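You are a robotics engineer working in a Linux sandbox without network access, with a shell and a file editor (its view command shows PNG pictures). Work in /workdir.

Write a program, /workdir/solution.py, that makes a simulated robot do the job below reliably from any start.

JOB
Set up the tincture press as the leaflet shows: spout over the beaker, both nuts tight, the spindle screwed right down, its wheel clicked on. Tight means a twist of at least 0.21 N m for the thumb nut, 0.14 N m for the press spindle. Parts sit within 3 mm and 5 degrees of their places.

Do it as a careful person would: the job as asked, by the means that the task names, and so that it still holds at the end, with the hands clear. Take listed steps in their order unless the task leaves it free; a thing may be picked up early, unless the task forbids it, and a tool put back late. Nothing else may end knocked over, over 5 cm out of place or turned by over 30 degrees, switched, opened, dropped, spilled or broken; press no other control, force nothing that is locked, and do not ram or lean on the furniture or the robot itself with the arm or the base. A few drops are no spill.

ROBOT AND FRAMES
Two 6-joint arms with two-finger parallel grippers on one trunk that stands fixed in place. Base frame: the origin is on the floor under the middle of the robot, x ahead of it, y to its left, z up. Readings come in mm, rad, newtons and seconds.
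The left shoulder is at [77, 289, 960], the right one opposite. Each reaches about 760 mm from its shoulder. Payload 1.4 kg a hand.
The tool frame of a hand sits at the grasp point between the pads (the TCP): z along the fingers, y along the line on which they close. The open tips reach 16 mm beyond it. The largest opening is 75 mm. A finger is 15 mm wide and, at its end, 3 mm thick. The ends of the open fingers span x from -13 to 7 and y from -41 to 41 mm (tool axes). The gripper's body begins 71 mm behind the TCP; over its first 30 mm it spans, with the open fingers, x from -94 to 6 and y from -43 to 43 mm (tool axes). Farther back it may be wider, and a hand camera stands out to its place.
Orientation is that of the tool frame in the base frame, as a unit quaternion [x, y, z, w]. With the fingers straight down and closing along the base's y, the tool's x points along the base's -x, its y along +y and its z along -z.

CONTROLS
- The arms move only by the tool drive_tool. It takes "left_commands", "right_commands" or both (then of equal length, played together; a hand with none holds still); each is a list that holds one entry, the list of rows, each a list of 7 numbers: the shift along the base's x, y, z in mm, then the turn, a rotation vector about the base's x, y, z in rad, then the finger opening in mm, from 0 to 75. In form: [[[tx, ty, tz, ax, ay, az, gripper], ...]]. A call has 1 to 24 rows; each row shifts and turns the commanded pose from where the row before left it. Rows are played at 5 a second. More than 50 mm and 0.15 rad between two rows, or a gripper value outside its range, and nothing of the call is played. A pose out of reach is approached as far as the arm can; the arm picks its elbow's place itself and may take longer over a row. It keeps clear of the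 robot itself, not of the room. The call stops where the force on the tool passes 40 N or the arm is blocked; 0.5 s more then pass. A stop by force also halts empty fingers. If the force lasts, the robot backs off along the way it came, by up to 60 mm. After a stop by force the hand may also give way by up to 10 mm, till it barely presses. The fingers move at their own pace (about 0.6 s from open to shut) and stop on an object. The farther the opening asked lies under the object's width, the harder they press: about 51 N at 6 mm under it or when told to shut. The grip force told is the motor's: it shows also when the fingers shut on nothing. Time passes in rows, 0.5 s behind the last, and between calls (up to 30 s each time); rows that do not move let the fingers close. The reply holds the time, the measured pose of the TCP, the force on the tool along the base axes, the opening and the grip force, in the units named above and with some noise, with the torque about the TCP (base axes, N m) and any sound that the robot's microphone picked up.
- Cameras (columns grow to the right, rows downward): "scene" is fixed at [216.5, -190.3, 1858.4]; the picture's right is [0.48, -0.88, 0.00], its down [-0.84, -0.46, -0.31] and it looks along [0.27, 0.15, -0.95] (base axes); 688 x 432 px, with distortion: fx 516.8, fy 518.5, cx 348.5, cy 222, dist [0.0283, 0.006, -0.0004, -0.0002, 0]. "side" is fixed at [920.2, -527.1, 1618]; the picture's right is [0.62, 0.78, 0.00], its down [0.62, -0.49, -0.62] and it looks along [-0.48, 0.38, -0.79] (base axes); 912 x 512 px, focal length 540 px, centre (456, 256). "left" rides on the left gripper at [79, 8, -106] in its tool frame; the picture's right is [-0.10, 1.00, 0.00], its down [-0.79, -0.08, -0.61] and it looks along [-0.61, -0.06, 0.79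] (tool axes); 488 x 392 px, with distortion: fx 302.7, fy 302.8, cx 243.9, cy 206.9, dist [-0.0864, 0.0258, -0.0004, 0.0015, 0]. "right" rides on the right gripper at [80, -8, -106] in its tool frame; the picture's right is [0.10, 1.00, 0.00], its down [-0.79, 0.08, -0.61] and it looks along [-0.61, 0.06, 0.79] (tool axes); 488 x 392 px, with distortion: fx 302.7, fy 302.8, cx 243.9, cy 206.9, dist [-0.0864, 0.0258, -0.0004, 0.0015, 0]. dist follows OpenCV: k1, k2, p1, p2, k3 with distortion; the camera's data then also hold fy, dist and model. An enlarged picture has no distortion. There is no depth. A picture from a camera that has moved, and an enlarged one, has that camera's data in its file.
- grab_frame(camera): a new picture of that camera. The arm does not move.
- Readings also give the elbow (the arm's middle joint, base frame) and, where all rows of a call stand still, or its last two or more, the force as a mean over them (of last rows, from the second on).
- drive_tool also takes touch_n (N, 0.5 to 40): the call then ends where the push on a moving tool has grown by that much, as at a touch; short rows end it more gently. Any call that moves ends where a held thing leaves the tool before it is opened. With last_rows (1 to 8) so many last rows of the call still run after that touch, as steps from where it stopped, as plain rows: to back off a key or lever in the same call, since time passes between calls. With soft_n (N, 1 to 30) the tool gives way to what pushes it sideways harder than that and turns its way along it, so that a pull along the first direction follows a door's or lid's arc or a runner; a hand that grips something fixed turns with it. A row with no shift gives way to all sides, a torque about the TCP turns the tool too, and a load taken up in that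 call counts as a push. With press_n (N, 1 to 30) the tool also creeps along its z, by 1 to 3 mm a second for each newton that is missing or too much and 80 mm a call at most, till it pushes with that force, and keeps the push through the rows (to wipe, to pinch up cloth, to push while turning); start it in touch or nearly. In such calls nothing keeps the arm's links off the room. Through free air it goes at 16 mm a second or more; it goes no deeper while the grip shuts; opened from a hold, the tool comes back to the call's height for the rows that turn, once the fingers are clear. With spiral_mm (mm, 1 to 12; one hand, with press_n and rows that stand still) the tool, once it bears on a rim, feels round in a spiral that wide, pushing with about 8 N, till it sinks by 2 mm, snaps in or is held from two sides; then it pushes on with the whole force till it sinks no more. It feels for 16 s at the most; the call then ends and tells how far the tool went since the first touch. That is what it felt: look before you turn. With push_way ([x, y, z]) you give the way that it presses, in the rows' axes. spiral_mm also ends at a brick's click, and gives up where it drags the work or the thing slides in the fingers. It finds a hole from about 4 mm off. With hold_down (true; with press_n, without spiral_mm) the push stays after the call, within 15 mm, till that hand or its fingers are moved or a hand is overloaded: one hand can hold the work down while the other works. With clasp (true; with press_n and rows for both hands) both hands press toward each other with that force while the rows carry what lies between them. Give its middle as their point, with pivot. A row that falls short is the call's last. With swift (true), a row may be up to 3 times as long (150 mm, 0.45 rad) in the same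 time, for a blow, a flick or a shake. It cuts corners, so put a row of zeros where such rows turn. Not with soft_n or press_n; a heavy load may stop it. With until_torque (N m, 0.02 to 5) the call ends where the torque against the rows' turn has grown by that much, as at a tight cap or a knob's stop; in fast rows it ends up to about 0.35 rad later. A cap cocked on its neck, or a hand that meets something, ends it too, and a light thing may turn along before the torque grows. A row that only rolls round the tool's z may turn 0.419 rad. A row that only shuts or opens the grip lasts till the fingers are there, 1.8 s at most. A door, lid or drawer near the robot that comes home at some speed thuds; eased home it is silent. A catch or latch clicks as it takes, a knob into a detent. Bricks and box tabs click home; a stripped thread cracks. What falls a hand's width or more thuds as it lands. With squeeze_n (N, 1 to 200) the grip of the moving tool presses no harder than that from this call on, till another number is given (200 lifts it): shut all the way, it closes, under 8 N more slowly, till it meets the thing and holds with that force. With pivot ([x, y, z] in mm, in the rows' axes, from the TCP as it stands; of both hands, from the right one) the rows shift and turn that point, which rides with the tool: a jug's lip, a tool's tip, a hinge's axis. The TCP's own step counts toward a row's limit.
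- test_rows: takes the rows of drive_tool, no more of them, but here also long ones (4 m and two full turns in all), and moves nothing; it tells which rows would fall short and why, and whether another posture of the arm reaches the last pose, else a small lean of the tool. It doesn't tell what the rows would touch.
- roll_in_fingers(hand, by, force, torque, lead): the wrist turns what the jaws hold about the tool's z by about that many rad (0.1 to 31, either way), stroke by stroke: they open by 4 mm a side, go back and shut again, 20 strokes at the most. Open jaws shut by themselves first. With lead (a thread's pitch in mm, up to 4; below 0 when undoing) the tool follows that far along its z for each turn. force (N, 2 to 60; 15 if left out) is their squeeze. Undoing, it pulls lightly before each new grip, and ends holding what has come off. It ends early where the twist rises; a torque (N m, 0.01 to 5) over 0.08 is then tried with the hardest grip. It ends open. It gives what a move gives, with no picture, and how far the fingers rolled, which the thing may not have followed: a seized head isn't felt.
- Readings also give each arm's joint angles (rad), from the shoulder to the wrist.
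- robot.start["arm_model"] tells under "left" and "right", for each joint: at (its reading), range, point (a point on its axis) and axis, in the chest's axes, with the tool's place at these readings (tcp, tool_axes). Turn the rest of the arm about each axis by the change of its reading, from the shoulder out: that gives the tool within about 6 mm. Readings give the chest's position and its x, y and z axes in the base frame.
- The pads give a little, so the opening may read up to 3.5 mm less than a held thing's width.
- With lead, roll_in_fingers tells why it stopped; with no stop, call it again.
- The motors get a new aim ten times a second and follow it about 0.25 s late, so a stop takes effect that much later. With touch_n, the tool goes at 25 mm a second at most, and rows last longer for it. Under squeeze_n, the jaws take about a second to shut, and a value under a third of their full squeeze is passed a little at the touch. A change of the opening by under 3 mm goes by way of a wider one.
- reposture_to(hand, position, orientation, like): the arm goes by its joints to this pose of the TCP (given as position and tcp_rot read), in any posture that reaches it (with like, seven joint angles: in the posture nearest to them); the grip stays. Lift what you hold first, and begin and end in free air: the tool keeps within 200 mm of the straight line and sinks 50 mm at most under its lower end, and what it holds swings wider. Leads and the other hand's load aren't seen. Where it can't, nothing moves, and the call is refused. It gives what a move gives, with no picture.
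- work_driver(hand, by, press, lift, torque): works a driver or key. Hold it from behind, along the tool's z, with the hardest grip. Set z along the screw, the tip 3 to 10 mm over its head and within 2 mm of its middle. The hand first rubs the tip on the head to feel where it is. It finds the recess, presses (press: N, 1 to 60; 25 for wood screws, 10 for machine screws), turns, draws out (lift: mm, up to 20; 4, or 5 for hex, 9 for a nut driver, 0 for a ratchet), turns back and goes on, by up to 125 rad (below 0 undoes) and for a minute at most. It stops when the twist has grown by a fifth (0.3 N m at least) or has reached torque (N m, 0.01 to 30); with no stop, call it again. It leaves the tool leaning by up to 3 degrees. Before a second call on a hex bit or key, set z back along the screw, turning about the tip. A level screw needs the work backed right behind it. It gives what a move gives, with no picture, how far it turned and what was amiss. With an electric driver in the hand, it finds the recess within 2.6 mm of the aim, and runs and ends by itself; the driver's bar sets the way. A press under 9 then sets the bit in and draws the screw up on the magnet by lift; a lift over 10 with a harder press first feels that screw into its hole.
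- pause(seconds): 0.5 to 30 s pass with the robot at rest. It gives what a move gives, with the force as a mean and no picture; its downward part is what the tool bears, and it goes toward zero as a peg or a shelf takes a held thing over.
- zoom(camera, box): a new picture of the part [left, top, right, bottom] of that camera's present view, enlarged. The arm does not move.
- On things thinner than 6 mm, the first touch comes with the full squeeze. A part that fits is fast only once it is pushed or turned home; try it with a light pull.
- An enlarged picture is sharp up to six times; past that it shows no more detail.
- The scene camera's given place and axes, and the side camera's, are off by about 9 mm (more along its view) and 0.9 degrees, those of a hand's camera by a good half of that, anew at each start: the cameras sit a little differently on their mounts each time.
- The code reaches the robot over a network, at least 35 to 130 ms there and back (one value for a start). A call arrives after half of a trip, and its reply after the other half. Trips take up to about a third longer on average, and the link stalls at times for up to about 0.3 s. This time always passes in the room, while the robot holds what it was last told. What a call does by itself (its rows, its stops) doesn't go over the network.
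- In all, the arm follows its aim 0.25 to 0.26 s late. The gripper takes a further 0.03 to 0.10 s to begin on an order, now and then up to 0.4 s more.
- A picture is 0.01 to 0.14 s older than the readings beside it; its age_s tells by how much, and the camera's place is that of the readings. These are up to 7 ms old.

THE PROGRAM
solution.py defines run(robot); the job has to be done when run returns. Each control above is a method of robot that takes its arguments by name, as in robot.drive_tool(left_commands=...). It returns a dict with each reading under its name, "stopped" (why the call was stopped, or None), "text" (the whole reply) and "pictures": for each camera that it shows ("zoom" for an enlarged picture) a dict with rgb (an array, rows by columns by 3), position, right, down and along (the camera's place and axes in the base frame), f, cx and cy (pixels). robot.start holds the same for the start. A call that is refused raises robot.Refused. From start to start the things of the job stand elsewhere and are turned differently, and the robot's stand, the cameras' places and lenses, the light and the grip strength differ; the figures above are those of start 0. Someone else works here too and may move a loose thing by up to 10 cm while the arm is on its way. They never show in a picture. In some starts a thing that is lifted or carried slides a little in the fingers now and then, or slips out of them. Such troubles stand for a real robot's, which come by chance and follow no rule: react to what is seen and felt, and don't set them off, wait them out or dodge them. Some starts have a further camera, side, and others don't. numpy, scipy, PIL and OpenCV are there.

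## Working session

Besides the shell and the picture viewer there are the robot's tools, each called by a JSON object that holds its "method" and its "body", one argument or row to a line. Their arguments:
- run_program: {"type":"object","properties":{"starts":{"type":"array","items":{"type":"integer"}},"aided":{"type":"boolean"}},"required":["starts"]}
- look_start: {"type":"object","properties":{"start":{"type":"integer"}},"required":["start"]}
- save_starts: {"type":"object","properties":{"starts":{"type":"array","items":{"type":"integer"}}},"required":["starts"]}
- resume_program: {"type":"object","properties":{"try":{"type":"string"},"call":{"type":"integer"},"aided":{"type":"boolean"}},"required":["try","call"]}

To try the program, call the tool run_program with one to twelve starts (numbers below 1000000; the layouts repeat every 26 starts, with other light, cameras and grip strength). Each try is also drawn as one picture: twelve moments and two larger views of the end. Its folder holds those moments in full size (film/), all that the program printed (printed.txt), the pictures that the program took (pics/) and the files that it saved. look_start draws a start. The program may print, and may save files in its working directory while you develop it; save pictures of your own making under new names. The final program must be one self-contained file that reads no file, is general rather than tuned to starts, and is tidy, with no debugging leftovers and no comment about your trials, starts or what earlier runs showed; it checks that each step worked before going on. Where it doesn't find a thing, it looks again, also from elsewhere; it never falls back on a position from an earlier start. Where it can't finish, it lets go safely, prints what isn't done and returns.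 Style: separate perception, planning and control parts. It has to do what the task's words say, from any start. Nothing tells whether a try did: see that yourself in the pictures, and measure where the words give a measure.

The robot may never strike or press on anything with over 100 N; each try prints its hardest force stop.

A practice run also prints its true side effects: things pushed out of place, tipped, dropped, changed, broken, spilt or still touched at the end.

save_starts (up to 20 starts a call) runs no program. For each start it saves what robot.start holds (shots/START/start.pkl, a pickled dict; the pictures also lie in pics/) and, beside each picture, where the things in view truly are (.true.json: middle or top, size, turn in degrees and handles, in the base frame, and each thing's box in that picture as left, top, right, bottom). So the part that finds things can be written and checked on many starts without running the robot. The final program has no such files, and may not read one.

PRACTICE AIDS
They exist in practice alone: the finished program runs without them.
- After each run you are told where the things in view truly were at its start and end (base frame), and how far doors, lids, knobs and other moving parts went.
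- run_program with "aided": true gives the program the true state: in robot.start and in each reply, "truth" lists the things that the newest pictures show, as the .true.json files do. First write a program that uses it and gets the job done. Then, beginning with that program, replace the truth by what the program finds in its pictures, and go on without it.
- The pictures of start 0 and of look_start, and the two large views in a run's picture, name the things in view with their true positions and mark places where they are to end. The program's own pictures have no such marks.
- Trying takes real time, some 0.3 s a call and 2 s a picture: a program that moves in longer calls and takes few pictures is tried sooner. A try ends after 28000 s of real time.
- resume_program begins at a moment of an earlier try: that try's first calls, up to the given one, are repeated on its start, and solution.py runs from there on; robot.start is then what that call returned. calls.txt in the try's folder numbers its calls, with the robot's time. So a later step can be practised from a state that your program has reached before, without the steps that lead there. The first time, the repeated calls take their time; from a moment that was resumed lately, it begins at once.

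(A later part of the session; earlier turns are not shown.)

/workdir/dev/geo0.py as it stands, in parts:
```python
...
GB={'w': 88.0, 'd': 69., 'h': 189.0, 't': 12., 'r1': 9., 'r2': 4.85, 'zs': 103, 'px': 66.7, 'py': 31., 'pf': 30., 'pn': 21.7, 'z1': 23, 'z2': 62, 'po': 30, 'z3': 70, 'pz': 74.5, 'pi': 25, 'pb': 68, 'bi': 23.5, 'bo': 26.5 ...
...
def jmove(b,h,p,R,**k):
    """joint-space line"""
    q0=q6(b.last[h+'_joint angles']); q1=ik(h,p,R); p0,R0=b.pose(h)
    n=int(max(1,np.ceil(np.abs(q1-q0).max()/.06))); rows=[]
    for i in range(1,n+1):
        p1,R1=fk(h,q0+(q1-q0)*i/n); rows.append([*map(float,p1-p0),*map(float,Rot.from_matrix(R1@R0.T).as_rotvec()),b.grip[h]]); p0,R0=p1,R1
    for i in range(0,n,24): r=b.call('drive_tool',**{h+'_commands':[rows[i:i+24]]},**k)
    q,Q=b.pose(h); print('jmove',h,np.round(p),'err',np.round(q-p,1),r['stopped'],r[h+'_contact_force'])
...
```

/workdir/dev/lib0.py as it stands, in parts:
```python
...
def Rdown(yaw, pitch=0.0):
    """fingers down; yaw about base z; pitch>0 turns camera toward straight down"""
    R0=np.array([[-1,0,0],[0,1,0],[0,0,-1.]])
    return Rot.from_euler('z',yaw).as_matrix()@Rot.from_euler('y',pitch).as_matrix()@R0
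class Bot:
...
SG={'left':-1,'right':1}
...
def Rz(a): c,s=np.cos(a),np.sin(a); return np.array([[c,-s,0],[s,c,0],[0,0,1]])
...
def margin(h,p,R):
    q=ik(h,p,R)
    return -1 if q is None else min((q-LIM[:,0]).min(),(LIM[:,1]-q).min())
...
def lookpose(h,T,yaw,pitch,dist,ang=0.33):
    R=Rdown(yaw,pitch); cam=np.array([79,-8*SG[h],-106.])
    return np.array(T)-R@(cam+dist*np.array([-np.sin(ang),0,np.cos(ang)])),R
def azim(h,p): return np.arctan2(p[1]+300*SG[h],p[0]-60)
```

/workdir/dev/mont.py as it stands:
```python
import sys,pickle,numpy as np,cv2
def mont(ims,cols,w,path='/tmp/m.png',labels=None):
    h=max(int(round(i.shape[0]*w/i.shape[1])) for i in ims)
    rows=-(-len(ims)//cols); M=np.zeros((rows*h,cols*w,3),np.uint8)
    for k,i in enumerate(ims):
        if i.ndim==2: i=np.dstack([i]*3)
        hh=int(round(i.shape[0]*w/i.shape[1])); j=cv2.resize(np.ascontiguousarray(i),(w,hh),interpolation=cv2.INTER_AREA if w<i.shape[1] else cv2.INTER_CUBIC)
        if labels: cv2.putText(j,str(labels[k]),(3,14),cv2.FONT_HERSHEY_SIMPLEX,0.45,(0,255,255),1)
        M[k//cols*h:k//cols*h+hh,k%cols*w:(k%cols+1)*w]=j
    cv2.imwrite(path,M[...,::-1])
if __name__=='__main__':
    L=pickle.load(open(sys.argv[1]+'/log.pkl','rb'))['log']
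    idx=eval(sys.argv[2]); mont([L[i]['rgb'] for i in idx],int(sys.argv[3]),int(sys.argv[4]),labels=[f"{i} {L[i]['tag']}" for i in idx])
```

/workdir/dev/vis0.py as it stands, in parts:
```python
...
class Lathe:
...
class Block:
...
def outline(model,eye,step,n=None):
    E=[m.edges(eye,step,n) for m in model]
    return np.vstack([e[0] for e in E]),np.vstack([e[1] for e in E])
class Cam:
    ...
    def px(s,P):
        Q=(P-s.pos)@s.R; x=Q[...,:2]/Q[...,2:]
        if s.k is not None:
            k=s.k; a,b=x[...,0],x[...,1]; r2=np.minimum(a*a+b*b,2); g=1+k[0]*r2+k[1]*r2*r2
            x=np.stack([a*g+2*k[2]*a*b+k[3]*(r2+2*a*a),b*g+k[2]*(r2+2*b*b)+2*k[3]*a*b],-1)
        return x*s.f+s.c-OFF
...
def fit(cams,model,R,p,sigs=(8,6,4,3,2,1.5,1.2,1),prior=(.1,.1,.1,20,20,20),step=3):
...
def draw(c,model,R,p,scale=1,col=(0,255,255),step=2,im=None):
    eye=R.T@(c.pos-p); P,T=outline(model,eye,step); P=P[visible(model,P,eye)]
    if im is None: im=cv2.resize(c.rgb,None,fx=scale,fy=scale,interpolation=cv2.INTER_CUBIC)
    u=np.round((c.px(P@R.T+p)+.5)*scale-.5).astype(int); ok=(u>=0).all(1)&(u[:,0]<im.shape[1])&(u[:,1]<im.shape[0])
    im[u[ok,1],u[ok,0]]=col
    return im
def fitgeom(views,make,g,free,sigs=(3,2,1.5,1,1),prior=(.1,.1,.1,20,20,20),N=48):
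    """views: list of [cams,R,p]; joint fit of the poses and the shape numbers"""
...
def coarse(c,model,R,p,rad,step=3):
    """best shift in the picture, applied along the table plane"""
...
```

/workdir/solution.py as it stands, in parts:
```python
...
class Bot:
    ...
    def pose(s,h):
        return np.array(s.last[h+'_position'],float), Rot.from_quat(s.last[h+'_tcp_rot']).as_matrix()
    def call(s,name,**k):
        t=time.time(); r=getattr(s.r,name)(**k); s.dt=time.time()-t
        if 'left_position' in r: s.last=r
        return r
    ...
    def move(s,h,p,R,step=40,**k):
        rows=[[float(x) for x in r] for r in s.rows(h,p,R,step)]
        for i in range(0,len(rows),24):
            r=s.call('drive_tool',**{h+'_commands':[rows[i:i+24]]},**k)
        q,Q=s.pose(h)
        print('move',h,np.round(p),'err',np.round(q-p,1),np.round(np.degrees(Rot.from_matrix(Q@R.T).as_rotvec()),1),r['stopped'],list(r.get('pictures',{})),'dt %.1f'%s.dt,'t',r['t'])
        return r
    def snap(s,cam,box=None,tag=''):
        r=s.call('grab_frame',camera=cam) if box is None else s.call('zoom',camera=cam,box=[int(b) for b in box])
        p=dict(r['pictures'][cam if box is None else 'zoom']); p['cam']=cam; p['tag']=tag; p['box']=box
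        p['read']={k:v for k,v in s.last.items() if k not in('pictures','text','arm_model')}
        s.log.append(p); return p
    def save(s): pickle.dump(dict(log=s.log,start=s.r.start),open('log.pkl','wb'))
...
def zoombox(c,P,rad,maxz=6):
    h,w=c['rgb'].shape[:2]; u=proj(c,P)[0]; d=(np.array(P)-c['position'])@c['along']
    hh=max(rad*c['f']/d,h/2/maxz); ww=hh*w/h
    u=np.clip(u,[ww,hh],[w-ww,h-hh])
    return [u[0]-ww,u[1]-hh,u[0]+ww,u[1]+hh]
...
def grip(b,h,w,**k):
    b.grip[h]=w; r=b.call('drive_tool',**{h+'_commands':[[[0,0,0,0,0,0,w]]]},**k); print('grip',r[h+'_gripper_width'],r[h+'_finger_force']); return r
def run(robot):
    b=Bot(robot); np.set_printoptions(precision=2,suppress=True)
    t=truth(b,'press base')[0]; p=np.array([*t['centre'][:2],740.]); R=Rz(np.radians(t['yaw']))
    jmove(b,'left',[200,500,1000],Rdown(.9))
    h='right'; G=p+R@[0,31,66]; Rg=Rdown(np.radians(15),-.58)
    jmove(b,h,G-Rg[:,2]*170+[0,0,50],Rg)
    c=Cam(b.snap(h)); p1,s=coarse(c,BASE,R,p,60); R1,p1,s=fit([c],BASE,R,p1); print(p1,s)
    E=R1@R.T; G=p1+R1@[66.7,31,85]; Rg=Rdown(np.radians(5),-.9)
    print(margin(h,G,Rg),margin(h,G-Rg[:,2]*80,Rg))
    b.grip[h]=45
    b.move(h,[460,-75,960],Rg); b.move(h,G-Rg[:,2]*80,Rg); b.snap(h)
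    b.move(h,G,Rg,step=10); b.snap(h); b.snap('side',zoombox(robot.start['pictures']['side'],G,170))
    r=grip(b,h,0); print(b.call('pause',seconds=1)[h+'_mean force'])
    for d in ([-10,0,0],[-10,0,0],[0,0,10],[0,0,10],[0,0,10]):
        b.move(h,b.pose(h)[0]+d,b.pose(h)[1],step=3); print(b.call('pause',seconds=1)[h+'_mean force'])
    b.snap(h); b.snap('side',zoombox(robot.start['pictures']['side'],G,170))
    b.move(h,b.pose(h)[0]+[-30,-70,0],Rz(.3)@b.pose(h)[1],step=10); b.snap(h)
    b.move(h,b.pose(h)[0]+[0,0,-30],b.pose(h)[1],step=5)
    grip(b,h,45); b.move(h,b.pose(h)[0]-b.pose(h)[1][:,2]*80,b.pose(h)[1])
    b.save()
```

{"method": "run_program", "body": {
  "starts": [0],
  "aided": true
}}

```text
start 0: the program ran to its end; ended at 41 s after 29 calls; force stops 0; side effects: none; picture: runs/008_start0/film.png
truly, at the start (base frame, mm): press base middle [539.0, -7.0, 834.0], turned -81.0 degrees; porcelain beaker middle [294.0, 305.0, 769.0], turned 46.0 degrees; little strainer middle [571.0, 294.0, 759.0], turned -75.0 degrees; drip pan middle [574.0, 420.0, 759.0], turned 69.0 degrees; punched basket middle [393.0, 8.0, 768.0], turned -167.0 degrees; herb pouch middle [307.0, 40.0, 762.0], turned -19.0 degrees; wooden ram middle [460.0, 193.0, 765.0], turned 66.0 degrees; spacer sleeve middle [559.0, -184.0, 769.0], turned -33.0 degrees; spacer sleeve middle [318.0, -116.0, 769.0], turned 149.0 degrees; cross bar middle [517.0, -487.0, 750.0], turned 1.0 degrees; thumb nut middle [437.0, -191.0, 748.0], turned -14.0 degrees; thumb nut middle [275.0, -275.0, 748.0], turned 96.0 degrees; press spindle middle [513.0, -366.0, 781.0], turned 101.0 degrees; hand wheel middle [344.0, -336.0, 760.0], turned -17.0 degrees; basket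 parts board middle [444.0, 309.0, 752.0], turned -90.0 degrees; screw parts board middle [465.0, -345.0, 756.0], turned -90.0 degrees
truly, at the end (base frame, mm): press base middle [513.0, -34.0, 834.0], turned -101.0 degrees; porcelain beaker middle [294.0, 305.0, 769.0], turned 46.0 degrees; little strainer middle [571.0, 294.0, 759.0], turned -75.0 degrees; drip pan middle [574.0, 420.0, 759.0], turned 69.0 degrees; punched basket middle [393.0, 8.0, 768.0], turned -167.0 degrees; herb pouch middle [307.0, 40.0, 762.0], turned -19.0 degrees; wooden ram middle [460.0, 193.0, 765.0], turned 66.0 degrees; spacer sleeve middle [559.0, -184.0, 769.0], turned -33.0 degrees; spacer sleeve middle [318.0, -116.0, 769.0], turned 149.0 degrees; cross bar middle [517.0, -487.0, 750.0], turned 1.0 degrees; thumb nut middle [437.0, -191.0, 748.0], turned -14.0 degrees; thumb nut middle [275.0, -275.0, 748.0], turned 96.0 degrees; press spindle middle [513.0, -366.0, 781.0], turned 101.0 degrees; hand wheel middle [344.0, -336.0, 760.0], turned -17.0 degrees; screw parts board middle [465.0, -345.0, 756.0], turned -90.0 degrees; tincture press leaflet middle [780.0, -31.0, 873.0], turned -83.0 degrees
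jmove left [ 200  500 1000] err [ 2.8  2.7 -2. ] None [2.7, 4.4, 2.9]
jmove right [480. -26. 998.] err [-4.9 -3.9  1.1] None [0.6, 0.8, 0.9]
[538.47  -1.42 738.51] 0.80484766
1.2181922329788257 1.1730942289308073
move right [460 -75 960] err [ 5.2  3.5 -2.7] [-0.2  0.1  0.2] None [] dt 1.5 t 13.6
move right [516. -70. 872.] err [-5.9 -1.   4.7] [ 0.1 -0.5 -0.4] None [] dt 1.0 t 14.7
move right [579. -65. 822.] err [-0.1  0.9  0.4] [-0.1 -0.2 -0.1] None [] dt 1.4 t 17.1
grip 18.4 50.9
[-7.16, -2.2, 3.11]
move right [570. -67. 824.] err [8.6 2.3 0.7] [ 1.3 -0.7 -0.5] None [] dt 1.3 t 21.3
[3.42, 1.76, 1.11]
move right [569. -65. 824.] err [9.5 0.5 0.3] [ 1.1 -1.8 -0. ] None [] dt 2.2 t 24.2
[9.31, 2.66, -0.06]
move right [578. -65. 834.] err [-0.2  0.  -9.4] [0. 0. 0.] None [] dt 1.3 t 27.1
[11.08, 3.38, -4.68]
move right [578. -65. 835.] err [-2.3 -1.7 -9.2] [-0.   0.8 -0.5] None [] dt 2.1 t 30.0
[11.14, 3.27, -7.36]
move right [576. -66. 836.] err [-5.9 -3.9 -9.2] [-0.3  1.8 -0.5] None [] dt 1.4 t 32.9
[8.44, 1.65, -8.04]
move right [ 540. -140.  826.] err [-12.2  30.   -0.4] [0.1 1.  4.8] None [] dt 2.2 t 36.7
move right [ 528. -110.  796.] err [ 0.3  0.1 27.4] [ 0.4 -1.1  0.1] None [] dt 1.7 t 38.5
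grip 44.9 1.0
move right [ 475. -148.  873.] err [ 4.2 -6.9 -3.8] [-0.7 -0.6 -0.9] None [] dt 1.5 t 40.6
```

```bash
cd /workdir; d=$(ls -d runs/* | tail -1); echo $d;  python3 dev/mont.py $d "[1,2,3,4,5,6]" 3 400
```

```text
runs/008_start0
```

View /tmp/m.png

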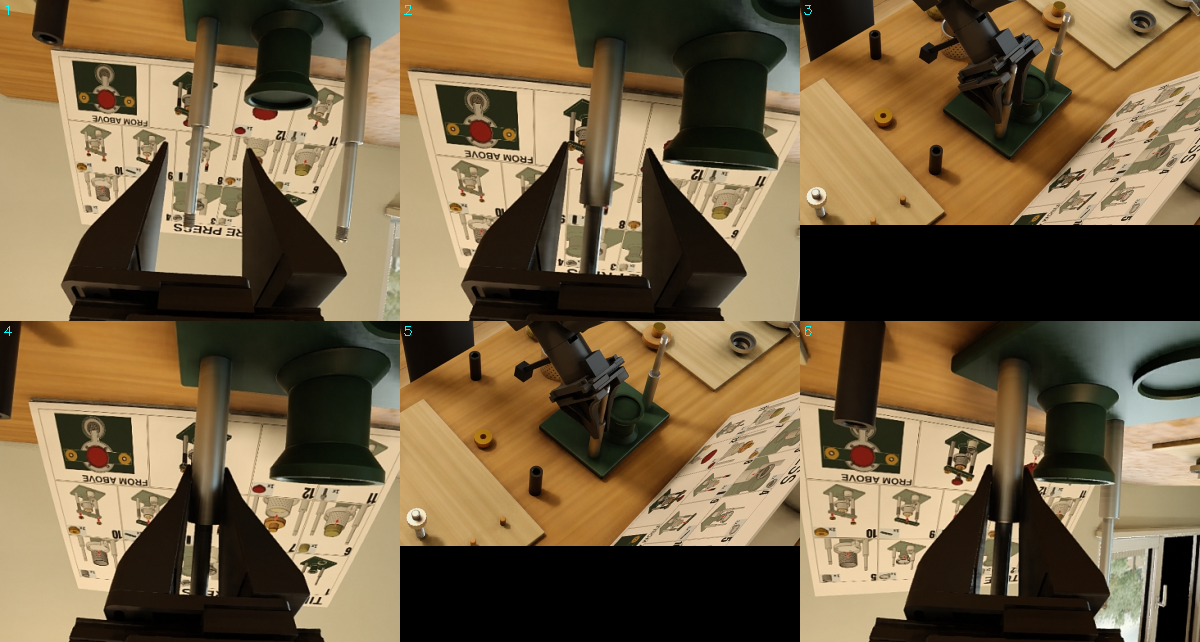

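```bash
cd /workdir; python3 - <<'EOF'
s=open('solution.py').read()
i=s.index("    for d in ([-10,0,0]")
s=s[:i]+'''    for k in range(7):
        r=b.call('drive_tool',right_commands=[[[-3,-2,0,0,0,0,0]]*7]); print(b.pose(h)[0],r[h+'_contact_force'],r['stopped'])
    for k in range(4):
        r=b.call('drive_tool',right_commands=[[[0,0,4,0,0,0,0]]*4]); print(b.pose(h)[0],r[h+'_contact_force'],r['stopped'])
    b.snap('side',zoombox(robot.start['pictures']['side'],G,170))
    r=b.call('drive_tool',right_commands=[[[0,0,-4,0,0,0,0]]*15+[[3,2,0,0,0,0,0]]*5]); print(b.pose(h)[0],r[h+'_contact_force'],r['stopped'])
    grip(b,h,45); b.move(h,b.pose(h)[0]-b.pose(h)[1][:,2]*80,b.pose(h)[1])
    b.save()
'''
open('solution.py','w').write(s)
EOF
```

```text
(no output)
```

{"method": "run_program", "body": {
  "starts": [0],
  "aided": true
}}

```text
start 0: the program ran to its end; ended at 45 s after 27 calls; force stops 1, the hardest at 44 N; side effects: none; picture: runs/009_start0/film.png
truly, at the start (base frame, mm): press base middle [539.0, -7.0, 834.0], turned -81.0 degrees; porcelain beaker middle [294.0, 305.0, 769.0], turned 46.0 degrees; little strainer middle [571.0, 294.0, 759.0], turned -75.0 degrees; drip pan middle [574.0, 420.0, 759.0], turned 69.0 degrees; punched basket middle [393.0, 8.0, 768.0], turned -167.0 degrees; herb pouch middle [307.0, 40.0, 762.0], turned -19.0 degrees; wooden ram middle [460.0, 193.0, 765.0], turned 66.0 degrees; spacer sleeve middle [559.0, -184.0, 769.0], turned -33.0 degrees; spacer sleeve middle [318.0, -116.0, 769.0], turned 149.0 degrees; cross bar middle [517.0, -487.0, 750.0], turned 1.0 degrees; thumb nut middle [437.0, -191.0, 748.0], turned -14.0 degrees; thumb nut middle [275.0, -275.0, 748.0],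 turned 96.0 degrees; press spindle middle [513.0, -366.0, 781.0], turned 101.0 degrees; hand wheel middle [344.0, -336.0, 760.0], turned -17.0 degrees; basket parts board middle [444.0, 309.0, 752.0], turned -90.0 degrees; screw parts board middle [465.0, -345.0, 756.0], turned -90.0 degrees
truly, at the end (base frame, mm): press base middle [444.0, -86.0, 834.0], turned -137.0 degrees; porcelain beaker middle [294.0, 305.0, 769.0], turned 46.0 degrees; little strainer middle [571.0, 294.0, 759.0], turned -75.0 degrees; drip pan middle [574.0, 420.0, 759.0], turned 69.0 degrees; punched basket middle [393.0, 8.0, 768.0], turned -167.0 degrees; herb pouch middle [307.0, 40.0, 762.0], turned -19.0 degrees; wooden ram middle [460.0, 193.0, 765.0], turned 66.0 degrees; spacer sleeve middle [559.0, -184.0, 769.0], turned -33.0 degrees; spacer sleeve middle [318.0, -116.0, 769.0], turned 149.0 degrees; cross bar middle [517.0, -487.0, 750.0], turned 1.0 degrees; thumb nut middle [416.0, -206.0, 748.0], turned 3.0 degrees; thumb nut middle [275.0, -275.0, 748.0], turned 96.0 degrees; press spindle middle [513.0, -366.0, 781.0], turned 101.0 degrees; hand wheel middle [344.0, -337.0, 760.0], turned -17.0 degrees; screw parts board middle [465.0, -346.0, 756.0], turned -90.0 degrees; basket parts board middle [444.0, 309.0, 752.0], turned -90.0 degrees
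jmove left [ 200  500 1000] err [ 3.   2.9 -1.3] None [3.7, 5.6, 4.1]
jmove right [480. -26. 998.] err [-6.  -3.5  1.3] None [1.6, 0.1, 1.5]
[539.93  -0.77 738.99] 0.808438
1.2184727254277727 1.1735247721521187
move right [460 -75 960] err [ 6.5  3.3 -3. ] [-0.2  0.2 -0.1] None [] dt 1.3 t 13.4
move right [517. -70. 872.] err [-5.8 -0.9  5.8] [ 0.3 -0.7 -0.4] None [] dt 0.8 t 14.6
move right [580. -64. 823.] err [-1.7 -0.5 -0.4] [-0.   0.1 -0.2] None [] dt 1.5 t 17.1
grip 18.4 50.6
[-7.34, -2.38, 3.79]
[579.2 -68.4 824.3] [13.6, 7.9, 0.2] None
[560.9 -80.8 824.5] [13.5, 6.9, -1.7] None
[540.6 -93.6 824.6] [14.9, 8.2, -2.2] None
[ 518.6 -106.4  824.6] [17.5, 10.3, -5.2] None
[ 496.1 -116.8  824.6] [17.7, 9.2, -4.9] None
[ 474.5 -128.   824.6] [15.4, 9.1, -5.1] None
[ 452.2 -140.3  824.9] [13.8, 8.5, -9.8] None
[ 442.1 -144.6  831.3] [8.2, 6.9, -9.1] None
[ 432.8 -148.2  832.9] [8.7, 7.6, -15.8] None
[ 420.7 -151.7  834.4] [7.5, 6.9, -17.3] None
[ 409.8 -156.3  836.1] [7.5, 7.5, -25.4] None
[ 408.1 -155.6  832.6] [-3.6, -0.8, 3.7] stopped in row 16 (right hand): the force on the tool passed its limit at 44 N (the readings are from after the stop); the commanded pose is now the measured one
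grip 44.7 0.2
move right [ 352. -165.  888.] err [ 5.6  2.4 -1.9] [ 0.2 -0.2  0.3] None [] dt 0.7 t 44.5
```

```bash
cd /workdir
cat dev/lib0.py dev/vis0.py dev/geo0.py > solution.py; cat >> solution.py <<'EOF'
import io,contextlib
def run(robot):
  with contextlib.redirect_stdout(io.StringIO()):
    b=Bot(robot); rng=np.random.default_rng(1)
    park={'left':([200,520,1000],Rdown(1.)),'right':([200,-520,1000],Rdown(-1.))}
    for h in SG: jmove(b,h,*park[h])
    side=robot.start['pictures']['side']; h='right'; P=np.array([400,-330,1090.]); v=side['position']-P; v/=np.linalg.norm(v)
    for ax,sg in ((1,1),(0,-1),(2,1)):
        best=(-9,)
        for k in range(3000):
            R=Rot.random(random_state=rng).as_matrix(); a=sg*R[:,ax]
            R=Rot.align_vectors([v],[a])[0].as_matrix()@R; p=P+R@[30,0,60]+rng.uniform(-40,40,3); m=margin(h,p,R)
            if m>best[0]: best=(m,p,R)
        if best[0]<0.02: continue
        jmove(b,h,best[1],best[2])
        for w in (75,0):
            grip(b,h,w); b.snap('side',zoombox(side,best[1]+best[2]@[-30,0,-80],140),f'grip{ax}')
        grip(b,h,75)
    jmove(b,h,*park[h])
    for t in robot.start['truth']:
        if 'board' in t['name'] or 'leaf' in t['name']: continue
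        T=np.array(t['centre']); rad=max(t['size'])*.62+18
        for cam in ('side','scene'): b.snap(cam,zoombox(robot.start['pictures'][cam],T,rad+10),t['name']); b.log[-1]['truth']=t
    for t in robot.start['truth']:
        if 'board' in t['name'] or 'leaf' in t['name']: continue
        T=np.array(t['centre']); h='left' if T[1]>20 else 'right'; o='left' if h=='right' else 'right'; rad=max(t['size'])*.62+18
        if b.pose(o)[0][0]>230 or abs(b.pose(o)[0][1])<480: jmove(b,o,*park[o])
        for pit,spread in ((-.75,1.),(-.45,1.7),(-.1,1.7)):
            for k in range(300):
                p,R=lookpose(h,T,azim(h,T)+rng.uniform(-spread,spread),pit+rng.uniform(-.1,.1),rng.uniform(270,400))
                if margin(h,p,R)>.05 and min(p[2],(R@[-94,0,-71]+p)[2],(R@[79,0,-106]+p)[2])>985 and p[0]>200 and p[0]<600: break
            else: continue
            jmove(b,h,p,R); c=dict(robot.start['pictures'][h]); q,Q=b.pose(h); p0=np.array(robot.start[h+'_position']); E=Q@Rot.from_quat(robot.start[h+'_tcp_rot']).as_matrix().T
            c['position']=q+E@(c['position']-p0)
            for k in('right','down','along'): c[k]=E@c[k]
            b.snap(h,zoombox(c,T,rad+12),t['name']); b.log[-1]['truth']=t
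    b.save()
EOF
```

```text
(no output)
```

{"method": "run_program", "body": {
  "starts": [0],
  "aided": true
}}

```text
start 0: the program ran to its end; ended at 179 s after 108 calls; force stops 0; side effects: none; picture: runs/010_start0/film.png
truly, at the start (base frame, mm): press base middle [539.0, -7.0, 834.0], turned -81.0 degrees; porcelain beaker middle [294.0, 305.0, 769.0], turned 46.0 degrees; little strainer middle [571.0, 294.0, 759.0], turned -75.0 degrees; drip pan middle [574.0, 420.0, 759.0], turned 69.0 degrees; punched basket middle [393.0, 8.0, 768.0], turned -167.0 degrees; herb pouch middle [307.0, 40.0, 762.0], turned -19.0 degrees; wooden ram middle [460.0, 193.0, 765.0], turned 66.0 degrees; spacer sleeve middle [559.0, -184.0, 769.0], turned -33.0 degrees; spacer sleeve middle [318.0, -116.0, 769.0], turned 149.0 degrees; cross bar middle [517.0, -487.0, 750.0], turned 1.0 degrees; thumb nut middle [437.0, -191.0, 748.0], turned -14.0 degrees; thumb nut middle [275.0, -275.0, 748.0], turned 96.0 degrees; press spindle middle [513.0, -366.0, 781.0], turned 101.0 degrees; hand wheel middle [344.0, -336.0, 760.0], turned -17.0 degrees; basket parts board middle [444.0, 309.0, 752.0], turned -90.0 degrees; screw parts board middle [465.0, -345.0, 756.0], turned -90.0 degrees
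truly, at the end (base frame, mm): press base middle [539.0, -7.0, 834.0], turned -81.0 degrees; porcelain beaker middle [294.0, 305.0, 769.0], turned 46.0 degrees; little strainer middle [571.0, 294.0, 759.0], turned -75.0 degrees; drip pan middle [574.0, 420.0, 759.0], turned 69.0 degrees; punched basket middle [393.0, 8.0, 768.0], turned -167.0 degrees; herb pouch middle [307.0, 40.0, 762.0], turned -19.0 degrees; wooden ram middle [460.0, 193.0, 765.0], turned 66.0 degrees; spacer sleeve middle [559.0, -184.0, 769.0], turned -33.0 degrees; spacer sleeve middle [318.0, -116.0, 769.0], turned 149.0 degrees; cross bar middle [517.0, -487.0, 750.0], turned 1.0 degrees; thumb nut middle [437.0, -191.0, 748.0], turned -14.0 degrees; thumb nut middle [275.0, -275.0, 748.0], turned 96.0 degrees; press spindle middle [513.0, -366.0, 781.0], turned 101.0 degrees; hand wheel middle [344.0, -336.0, 760.0], turned -17.0 degrees; screw parts board middle [465.0, -345.0, 756.0], turned -90.0 degrees; basket parts board middle [444.0, 309.0, 752.0], turned -90.0 degrees
```

```bash
cd /workdir; d=$(ls -d runs/* | tail -1); echo $d; cat > /tmp/b.py <<EOF
import sys; sys.path.insert(0,'/workdir/dev')
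from vis0 import *; from mont import *; from lib0 import *
L=pickle.load(open('$d/log.pkl','rb'))['log']
print([(i,l['cam'][:2],l['tag'][-6:]) for i,l in enumerate(L)])
ims=[]
for l in L:
    if not l['tag'].startswith('grip'): continue
    c=Cam(l); p=np.array(l['read']['right_position']); R=Rot.from_quat(l['read']['right_tcp_rot']).as_matrix(); ax=int(l['tag'][-1])
    a,bb=np.meshgrid(np.arange(-130,130,.5),np.arange(-220,40,.5) if ax<2 else np.arange(-130,130,.5))
    X={1:np.stack([a,0*a,bb],-1),0:np.stack([0*a-40,a,bb],-1),2:np.stack([a,bb,0*a-75],-1)}[ax]
    u=c.px(X@R.T+p).astype(np.float32); im=cv2.remap((np.sqrt(l['rgb']/255.)*255).astype(np.uint8),u[...,0],u[...,1],cv2.INTER_LINEAR)
    for k in range(20,520,40): im[::3,k]=(0,255,255) if k!=260 else (255,0,0)
    for k in (range(0,520,40) if ax<2 else range(20,520,40)): im[k,::3]=(0,255,255) if k!=(440 if ax<2 else 260) else (255,0,0)
    ims.append(im)
mont(ims[0::2]+ims[1::2],len(ims)//2,520)
EOF
python3 /tmp/b.py
```

```text
runs/010_start0
[(0, 'si', 'grip1'), (1, 'si', 'grip1'), (2, 'si', 'grip0'), (3, 'si', 'grip0'), (4, 'si', 's base'), (5, 'sc', 's base'), (6, 'si', 'beaker'), (7, 'sc', 'beaker'), (8, 'si', 'rainer'), (9, 'sc', 'rainer'), (10, 'si', 'ip pan'), (11, 'sc', 'ip pan'), (12, 'si', 'basket'), (13, 'sc', 'basket'), (14, 'si', ' pouch'), (15, 'sc', ' pouch'), (16, 'si', 'en ram'), (17, 'sc', 'en ram'), (18, 'si', 'sleeve'), (19, 'sc', 'sleeve'), (20, 'si', 'sleeve'), (21, 'sc', 'sleeve'), (22, 'si', 'ss bar'), (23, 'sc', 'ss bar'), (24, 'si', 'mb nut'), (25, 'sc', 'mb nut'), (26, 'si', 'mb nut'), (27, 'sc', 'mb nut'), (28, 'si', 'pindle'), (29, 'sc', 'pindle'), (30, 'si', ' wheel'), (31, 'sc', ' wheel'), (32, 'ri', 's base'), (33, 'ri', 's base'), (34, 'le', 'beaker'), (35, 'le', 'beaker'),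 (36, 'le', 'rainer'), (37, 'le', 'rainer'), (38, 'le', 'ip pan'), (39, 'le', 'ip pan'), (40, 'ri', 'basket'), (41, 'ri', 'basket'), (42, 'le', ' pouch'), (43, 'le', ' pouch'), (44, 'le', 'en ram'), (45, 'le', 'en ram'), (46, 'ri', 'sleeve'), (47, 'ri', 'sleeve'), (48, 'ri', 'sleeve'), (49, 'ri', 'ss bar'), (50, 'ri', 'mb nut'), (51, 'ri', 'mb nut'), (52, 'ri', 'pindle'), (53, 'ri', 'pindle'), (54, 'ri', ' wheel'), (55, 'ri', ' wheel')]
```

View /tmp/m.png

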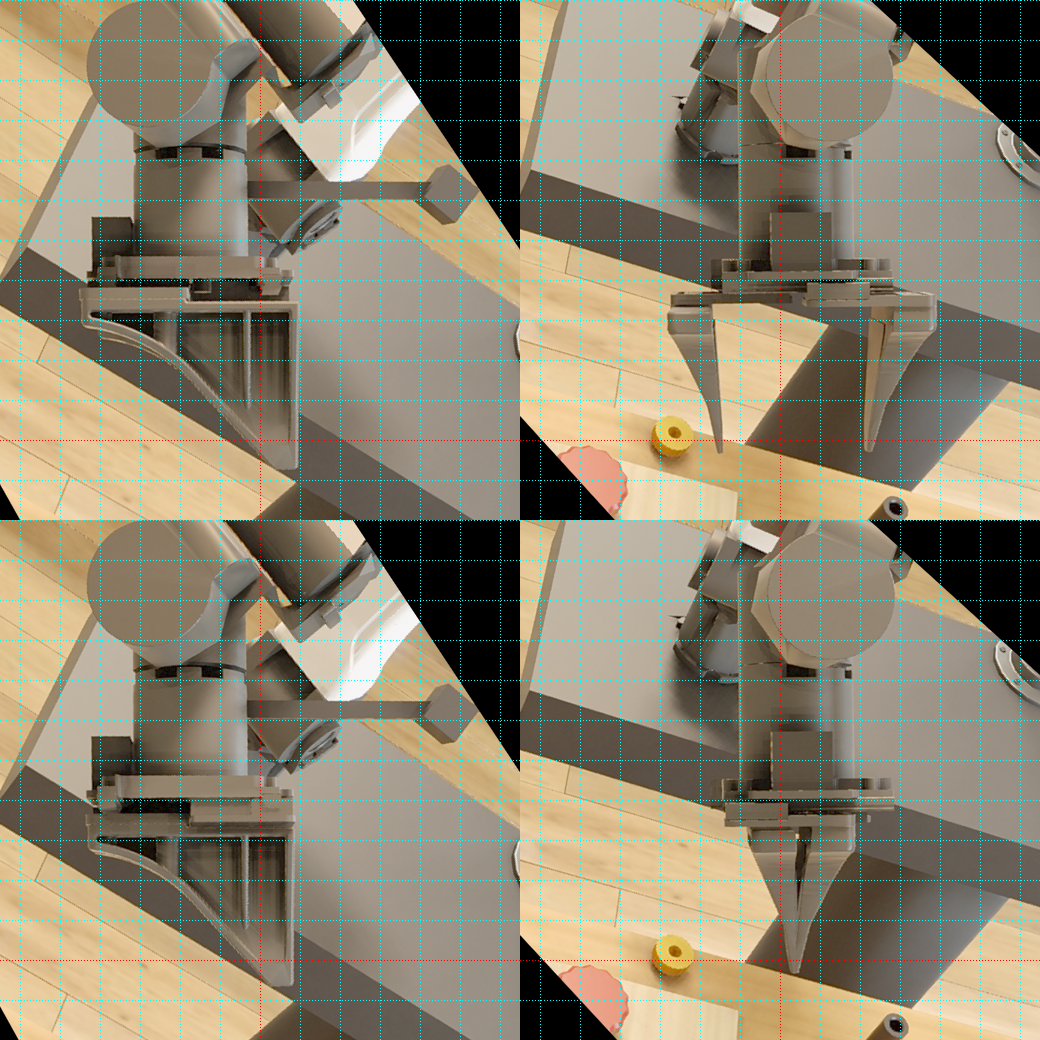

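```bash
cd /workdir
cat > /tmp/b.py <<EOF
import sys; sys.path.insert(0,'/workdir/dev')
from vis0 import *; from mont import *; from lib0 import *
L=pickle.load(open('runs/010_start0/log.pkl','rb'))['log']
def crop(l):
    c=Cam(l); u=c.px(np.array(l['truth']['centre'])); h,w=c.rgb.shape[:2]; x=int(np.clip(u[0]-h/2,0,w-h)); return c.rgb[:,x:x+h]
idx=[34,35,36,37,38,39,10,40,41,42,44,45,46,22,49,50,52,53,54,55]
mont([crop(L[i]) for i in idx],5,310,labels=idx)
EOF
python3 /tmp/b.py
```

```text
(no output)
```

View /tmp/m.png

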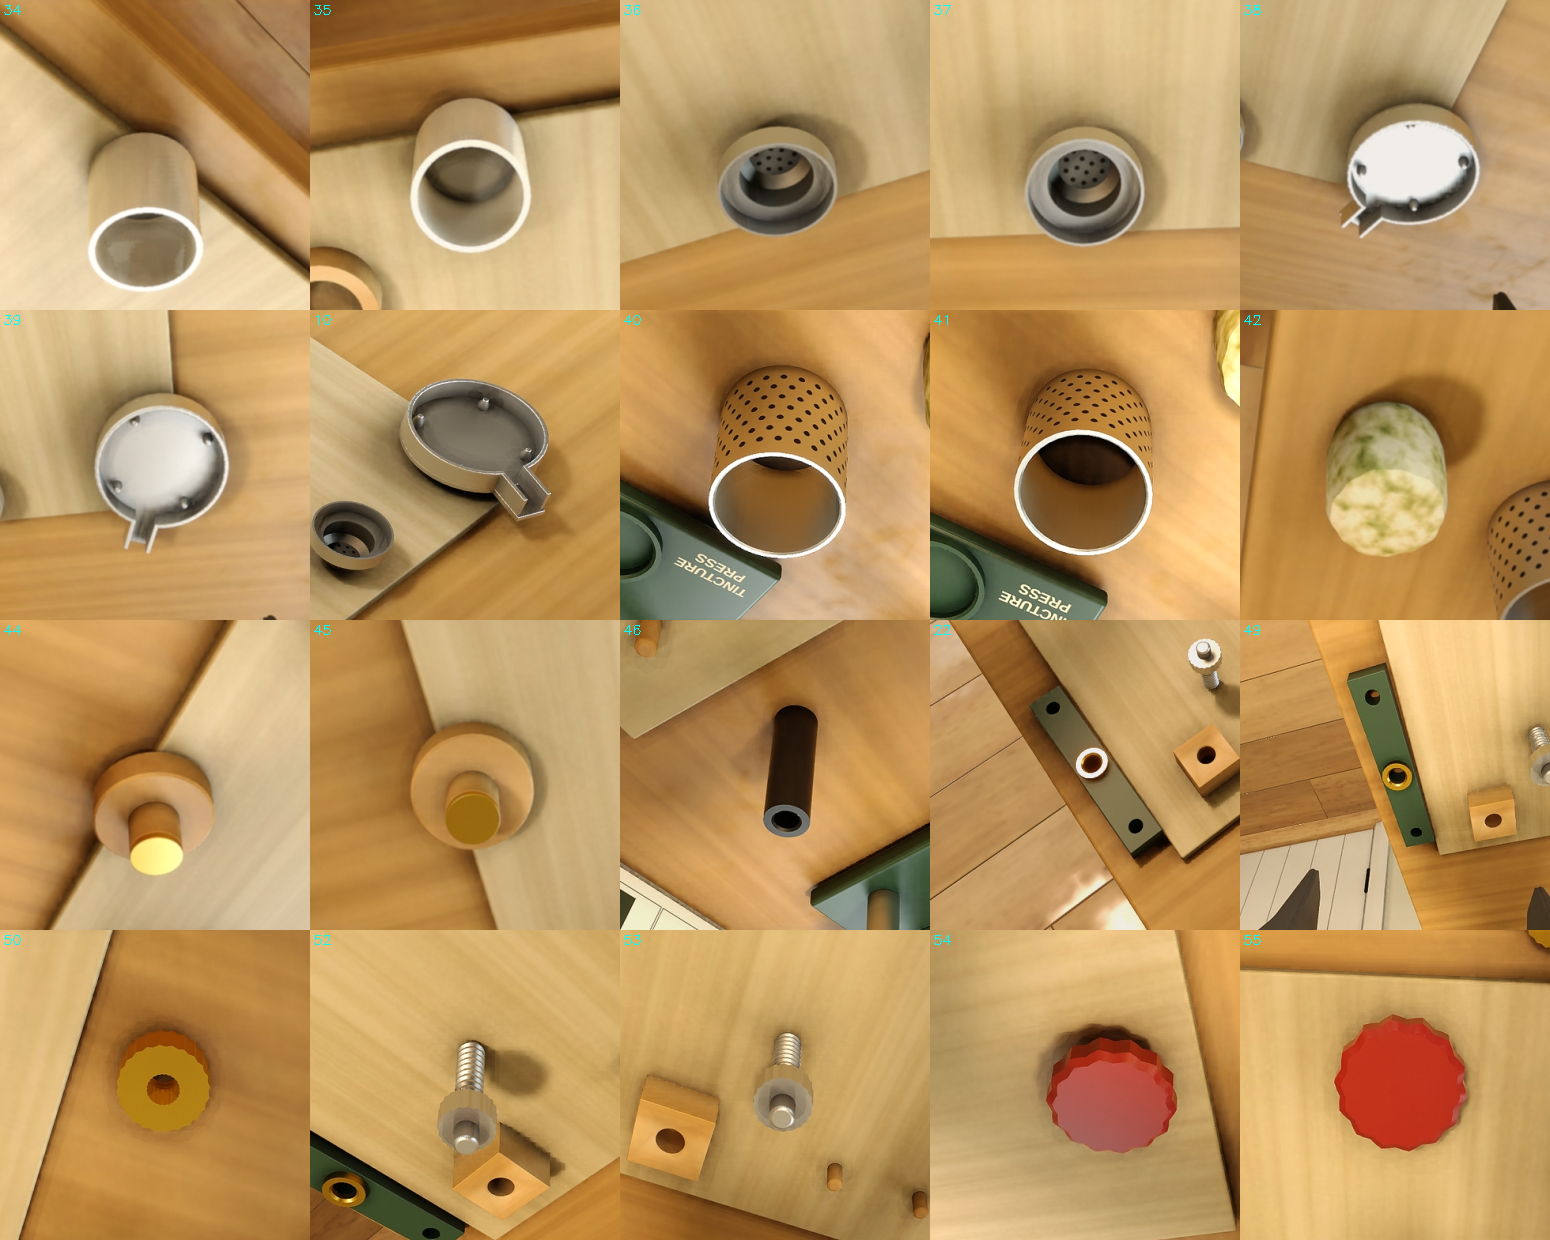

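```bash
cd /workdir; cat > /tmp/b.py <<'EOF'
import sys; sys.path.insert(0,'/workdir/dev')
from vis0 import *; from mont import *; from lib0 import *
exec(open('dev/geo0.py').read())
L=pickle.load(open('runs/010_start0/log.pkl','rb'))['log']
def cup(g): return [Lathe([(0,0),(g['ro'],0),(g['ro'],g['h']),(g['ri'],g['h']),(g['ri'],g['f']),(0,g['f'])])]
def tube(g): return [Lathe([(g['ri'],0),(g['ro'],0),(g['ro'],g['h']),(g['ri'],g['h'])])]
M={
'porcelain beaker':(cup,dict(ro=22,ri=19.5,h=42,f=3),'ri f'),
'little strainer':(lambda g:[Lathe([(0,0),(g['co'],0),(g['co'],g['z1']),(g['ro'],g['z1']),(g['ro'],23),(g['ri'],23),(g['ri'],g['z2']),(g['ci'],g['z2']),(g['ci'],g['f']),(0,g['f'])])],dict(ro=23.5,ri=22,co=16,ci=14,z1=12,z2=14,f=2),'ri co ci z1 z2 f'),
'drip pan':(lambda g:[Lathe([(0,0),(24,0),(24,g['z1']),(42,g['z1']),(42,23),(g['ri'],23),(g['ri'],g['f']),(0,g['f'])]),Block((-g['so'],-g['sl'],g['z1']),(-g['si'],-41,g['sh'])),Block((g['si'],-g['sl'],g['z1']),(g['so'],-41,g['sh']))],dict(ri=40,z1=5,f=8,so=9,si=7,sl=66,sh=22),'ri z1 f so si sl sh'),
'punched basket':(cup,dict(ro=29,ri=27,h=56,f=2),'ri f'),
'herb pouch':(lambda g:[Lathe([(0,0),(g['r0'],0),(24,g['z1']),(24,g['z2']),(g['r1'],44),(0,44)],faint=(2,3))],dict(r0=21,r1=21,z1=8,z2=36),'r0 r1 z1 z2'),
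'wooden ram':(lambda g:[Lathe([(0,0),(25.5,0),(25.5,g['z1']),(g['r'],g['z1']),(g['r'],34),(0,34)])],dict(z1=12,r=11),'z1 r'),
'spacer sleeve':(tube,dict(ro=10,ri=6,h=58),'ro ri'),
'cross bar':(lambda g:[Block((-82,-g['w'],0),(82,g['w'],g['t'])),Lathe([(g['ri'],g['t']),(g['ro'],g['t']),(g['ro'],21),(g['ri'],21)]),*[Lathe([(g['rh'],g['t']),(g['rh'],g['t']-.01)],(s*g['px'],0),faint=(1,)) for s in(1,-1)]],dict(w=15,t=15,ri=8,ro=13,rh=6,px=66.7),'w t ri ro rh px'),
'thumb nut':(tube,dict(ro=14.7,ri=5,h=16),'ro ri'),
'press spindle':(lambda g:[Lathe([(0,0),(g['r'],0),(g['r'],g['z1']),(g['ro'],g['z1']),(g['ro'],g['z2']),(g['rs'],g['z2']),(g['rs'],67),(0,67)])],dict(r=7,z1=44,z2=57,ro=13.7,rs=6),'r z1 z2 rs'),
'hand wheel':(lambda g:[Lathe([(0,0),(g['r'],0),(g['r'],g['z1']),(g['ro'],g['z1']),(g['ro'],g['z2']),(g['rt'],24),(0,24)])],dict(r=12,z1=12,z2=21,ro=27.5,rt=26),'z1 z2 rt'),
'press base':(makebase,GB,' '.join(k for k in GB if k not in 'wh')),
}
ims=[]
for name,(make,g,free) in M.items():
    V=[]
    for l in L:
        if l['tag']!=name: continue
        t=l['truth']; R=Rz(np.radians(t['yaw'])); p=np.array([*t['centre'][:2],t['foot_top_z'][0]]); c=Cam(l); m=make(g)
        if name=='drip pan': p=p+R@[0,12,0]
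        p,s=coarse(c,m,R,p,130,step=1.5); R,p,s=fit([c],m,R,p,prior=(.03,.03,.03,20,20,10),sigs=(6,4,3,3,2,2,1.5),step=1.5); V.append([[c],R,p])
    print(name,end=' '); g=fitgeom(V,make,g,free.split(),sigs=(4,3,3,2,2,1.5,1.5),prior=(.03,.03,.03,20,20,10),N=96)
    for (c,),R,p in (V[0],V[-2] if name!='cross bar' else V[-1]):
        im=draw(c,make(g),R,p,1,step=1,col=(0,255,255) if name!='x' else 0); P,_=outline(make(g),R.T@(c.pos-p),3); u=c.px(P@R.T+p); m=(u.min(0)+u.max(0))/2; r=np.ptp(u,axis=0).max()*.56
        ims.append(cv2.getRectSubPix(im,(int(2*r),int(2*r)),tuple(map(float,np.round(m)))))
mont(ims[:22],6,260)
EOF
python3 /tmp/b.py
```

```text
porcelain beaker {'ro': 22.0, 'ri': 19.36, 'h': 42.0, 'f': 3.64} [0.9  0.9  0.88 0.9 ]
little strainer {'ro': 23.5, 'ri': 22.15, 'co': 14.66, 'ci': 14.66, 'z1': 14.63, 'z2': 14.91, 'f': 4.57} [0.76 0.82 0.77 0.82]
drip pan {'ri': 40.51, 'z1': 5.57, 'f': 9.17, 'so': 9.36, 'si': 6.94, 'sl': 66.6, 'sh': 22.21} [0.77 0.84 0.73 0.73]
punched basket {'ro': 29.0, 'ri': 26.69, 'h': 56.0, 'f': 0.62} [0.84 0.84 0.9  0.88]
herb pouch {'r0': 19.9, 'r1': 22.26, 'z1': 11.62, 'z2': 38.46} [0.77 0.5  0.77 0.83]
wooden ram {'z1': 12.66, 'r': 10.84} [0.75 0.87 0.81 0.79]
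spacer sleeve {'ro': 9.81, 'ri': 6.23, 'h': 58.0} [0.91 0.87 0.95 0.87 0.98 0.95 0.96]
cross bar {'w': 14.94, 't': 15.79, 'ri': 8.63, 'ro': 13.01, 'rh': 5.73, 'px': 66.08} [0.9  0.88 0.92]
thumb nut {'ro': 14.82, 'ri': 5.22, 'h': 16.0} [0.81 0.88 0.82 0.9  0.78 0.8 ]
press spindle {'r': 6.54, 'z1': 44.72, 'z2': 56.84, 'ro': 13.7, 'rs': 5.93} [0.9  0.81 0.77 0.78]
hand wheel {'r': 12.0, 'z1': 12.39, 'z2': 19.44, 'ro': 27.5, 'rt': 26.05} [0.61 0.54 0.63 0.54]
press base {'w': 88.0, 'd': 68.85, 'h': 189.0, 't': 11.75, 'r1': 9.07, 'r2': 4.87, 'zs': 103.69, 'px': 66.47, 'py': 31.34, 'pf': 29.99, 'pn': 21.91, 'z1': 23.15, 'z2': 60.5, 'po': 30.13, 'z3': 69.32, 'pz': 74.87, 'pi': 24.86, 'pb': 68.94, 'bi': 23.33, 'bo': 26.9, 'bz': 17.48, 'by': -39.46} [0.82 0.82 0.76 0.79]
```

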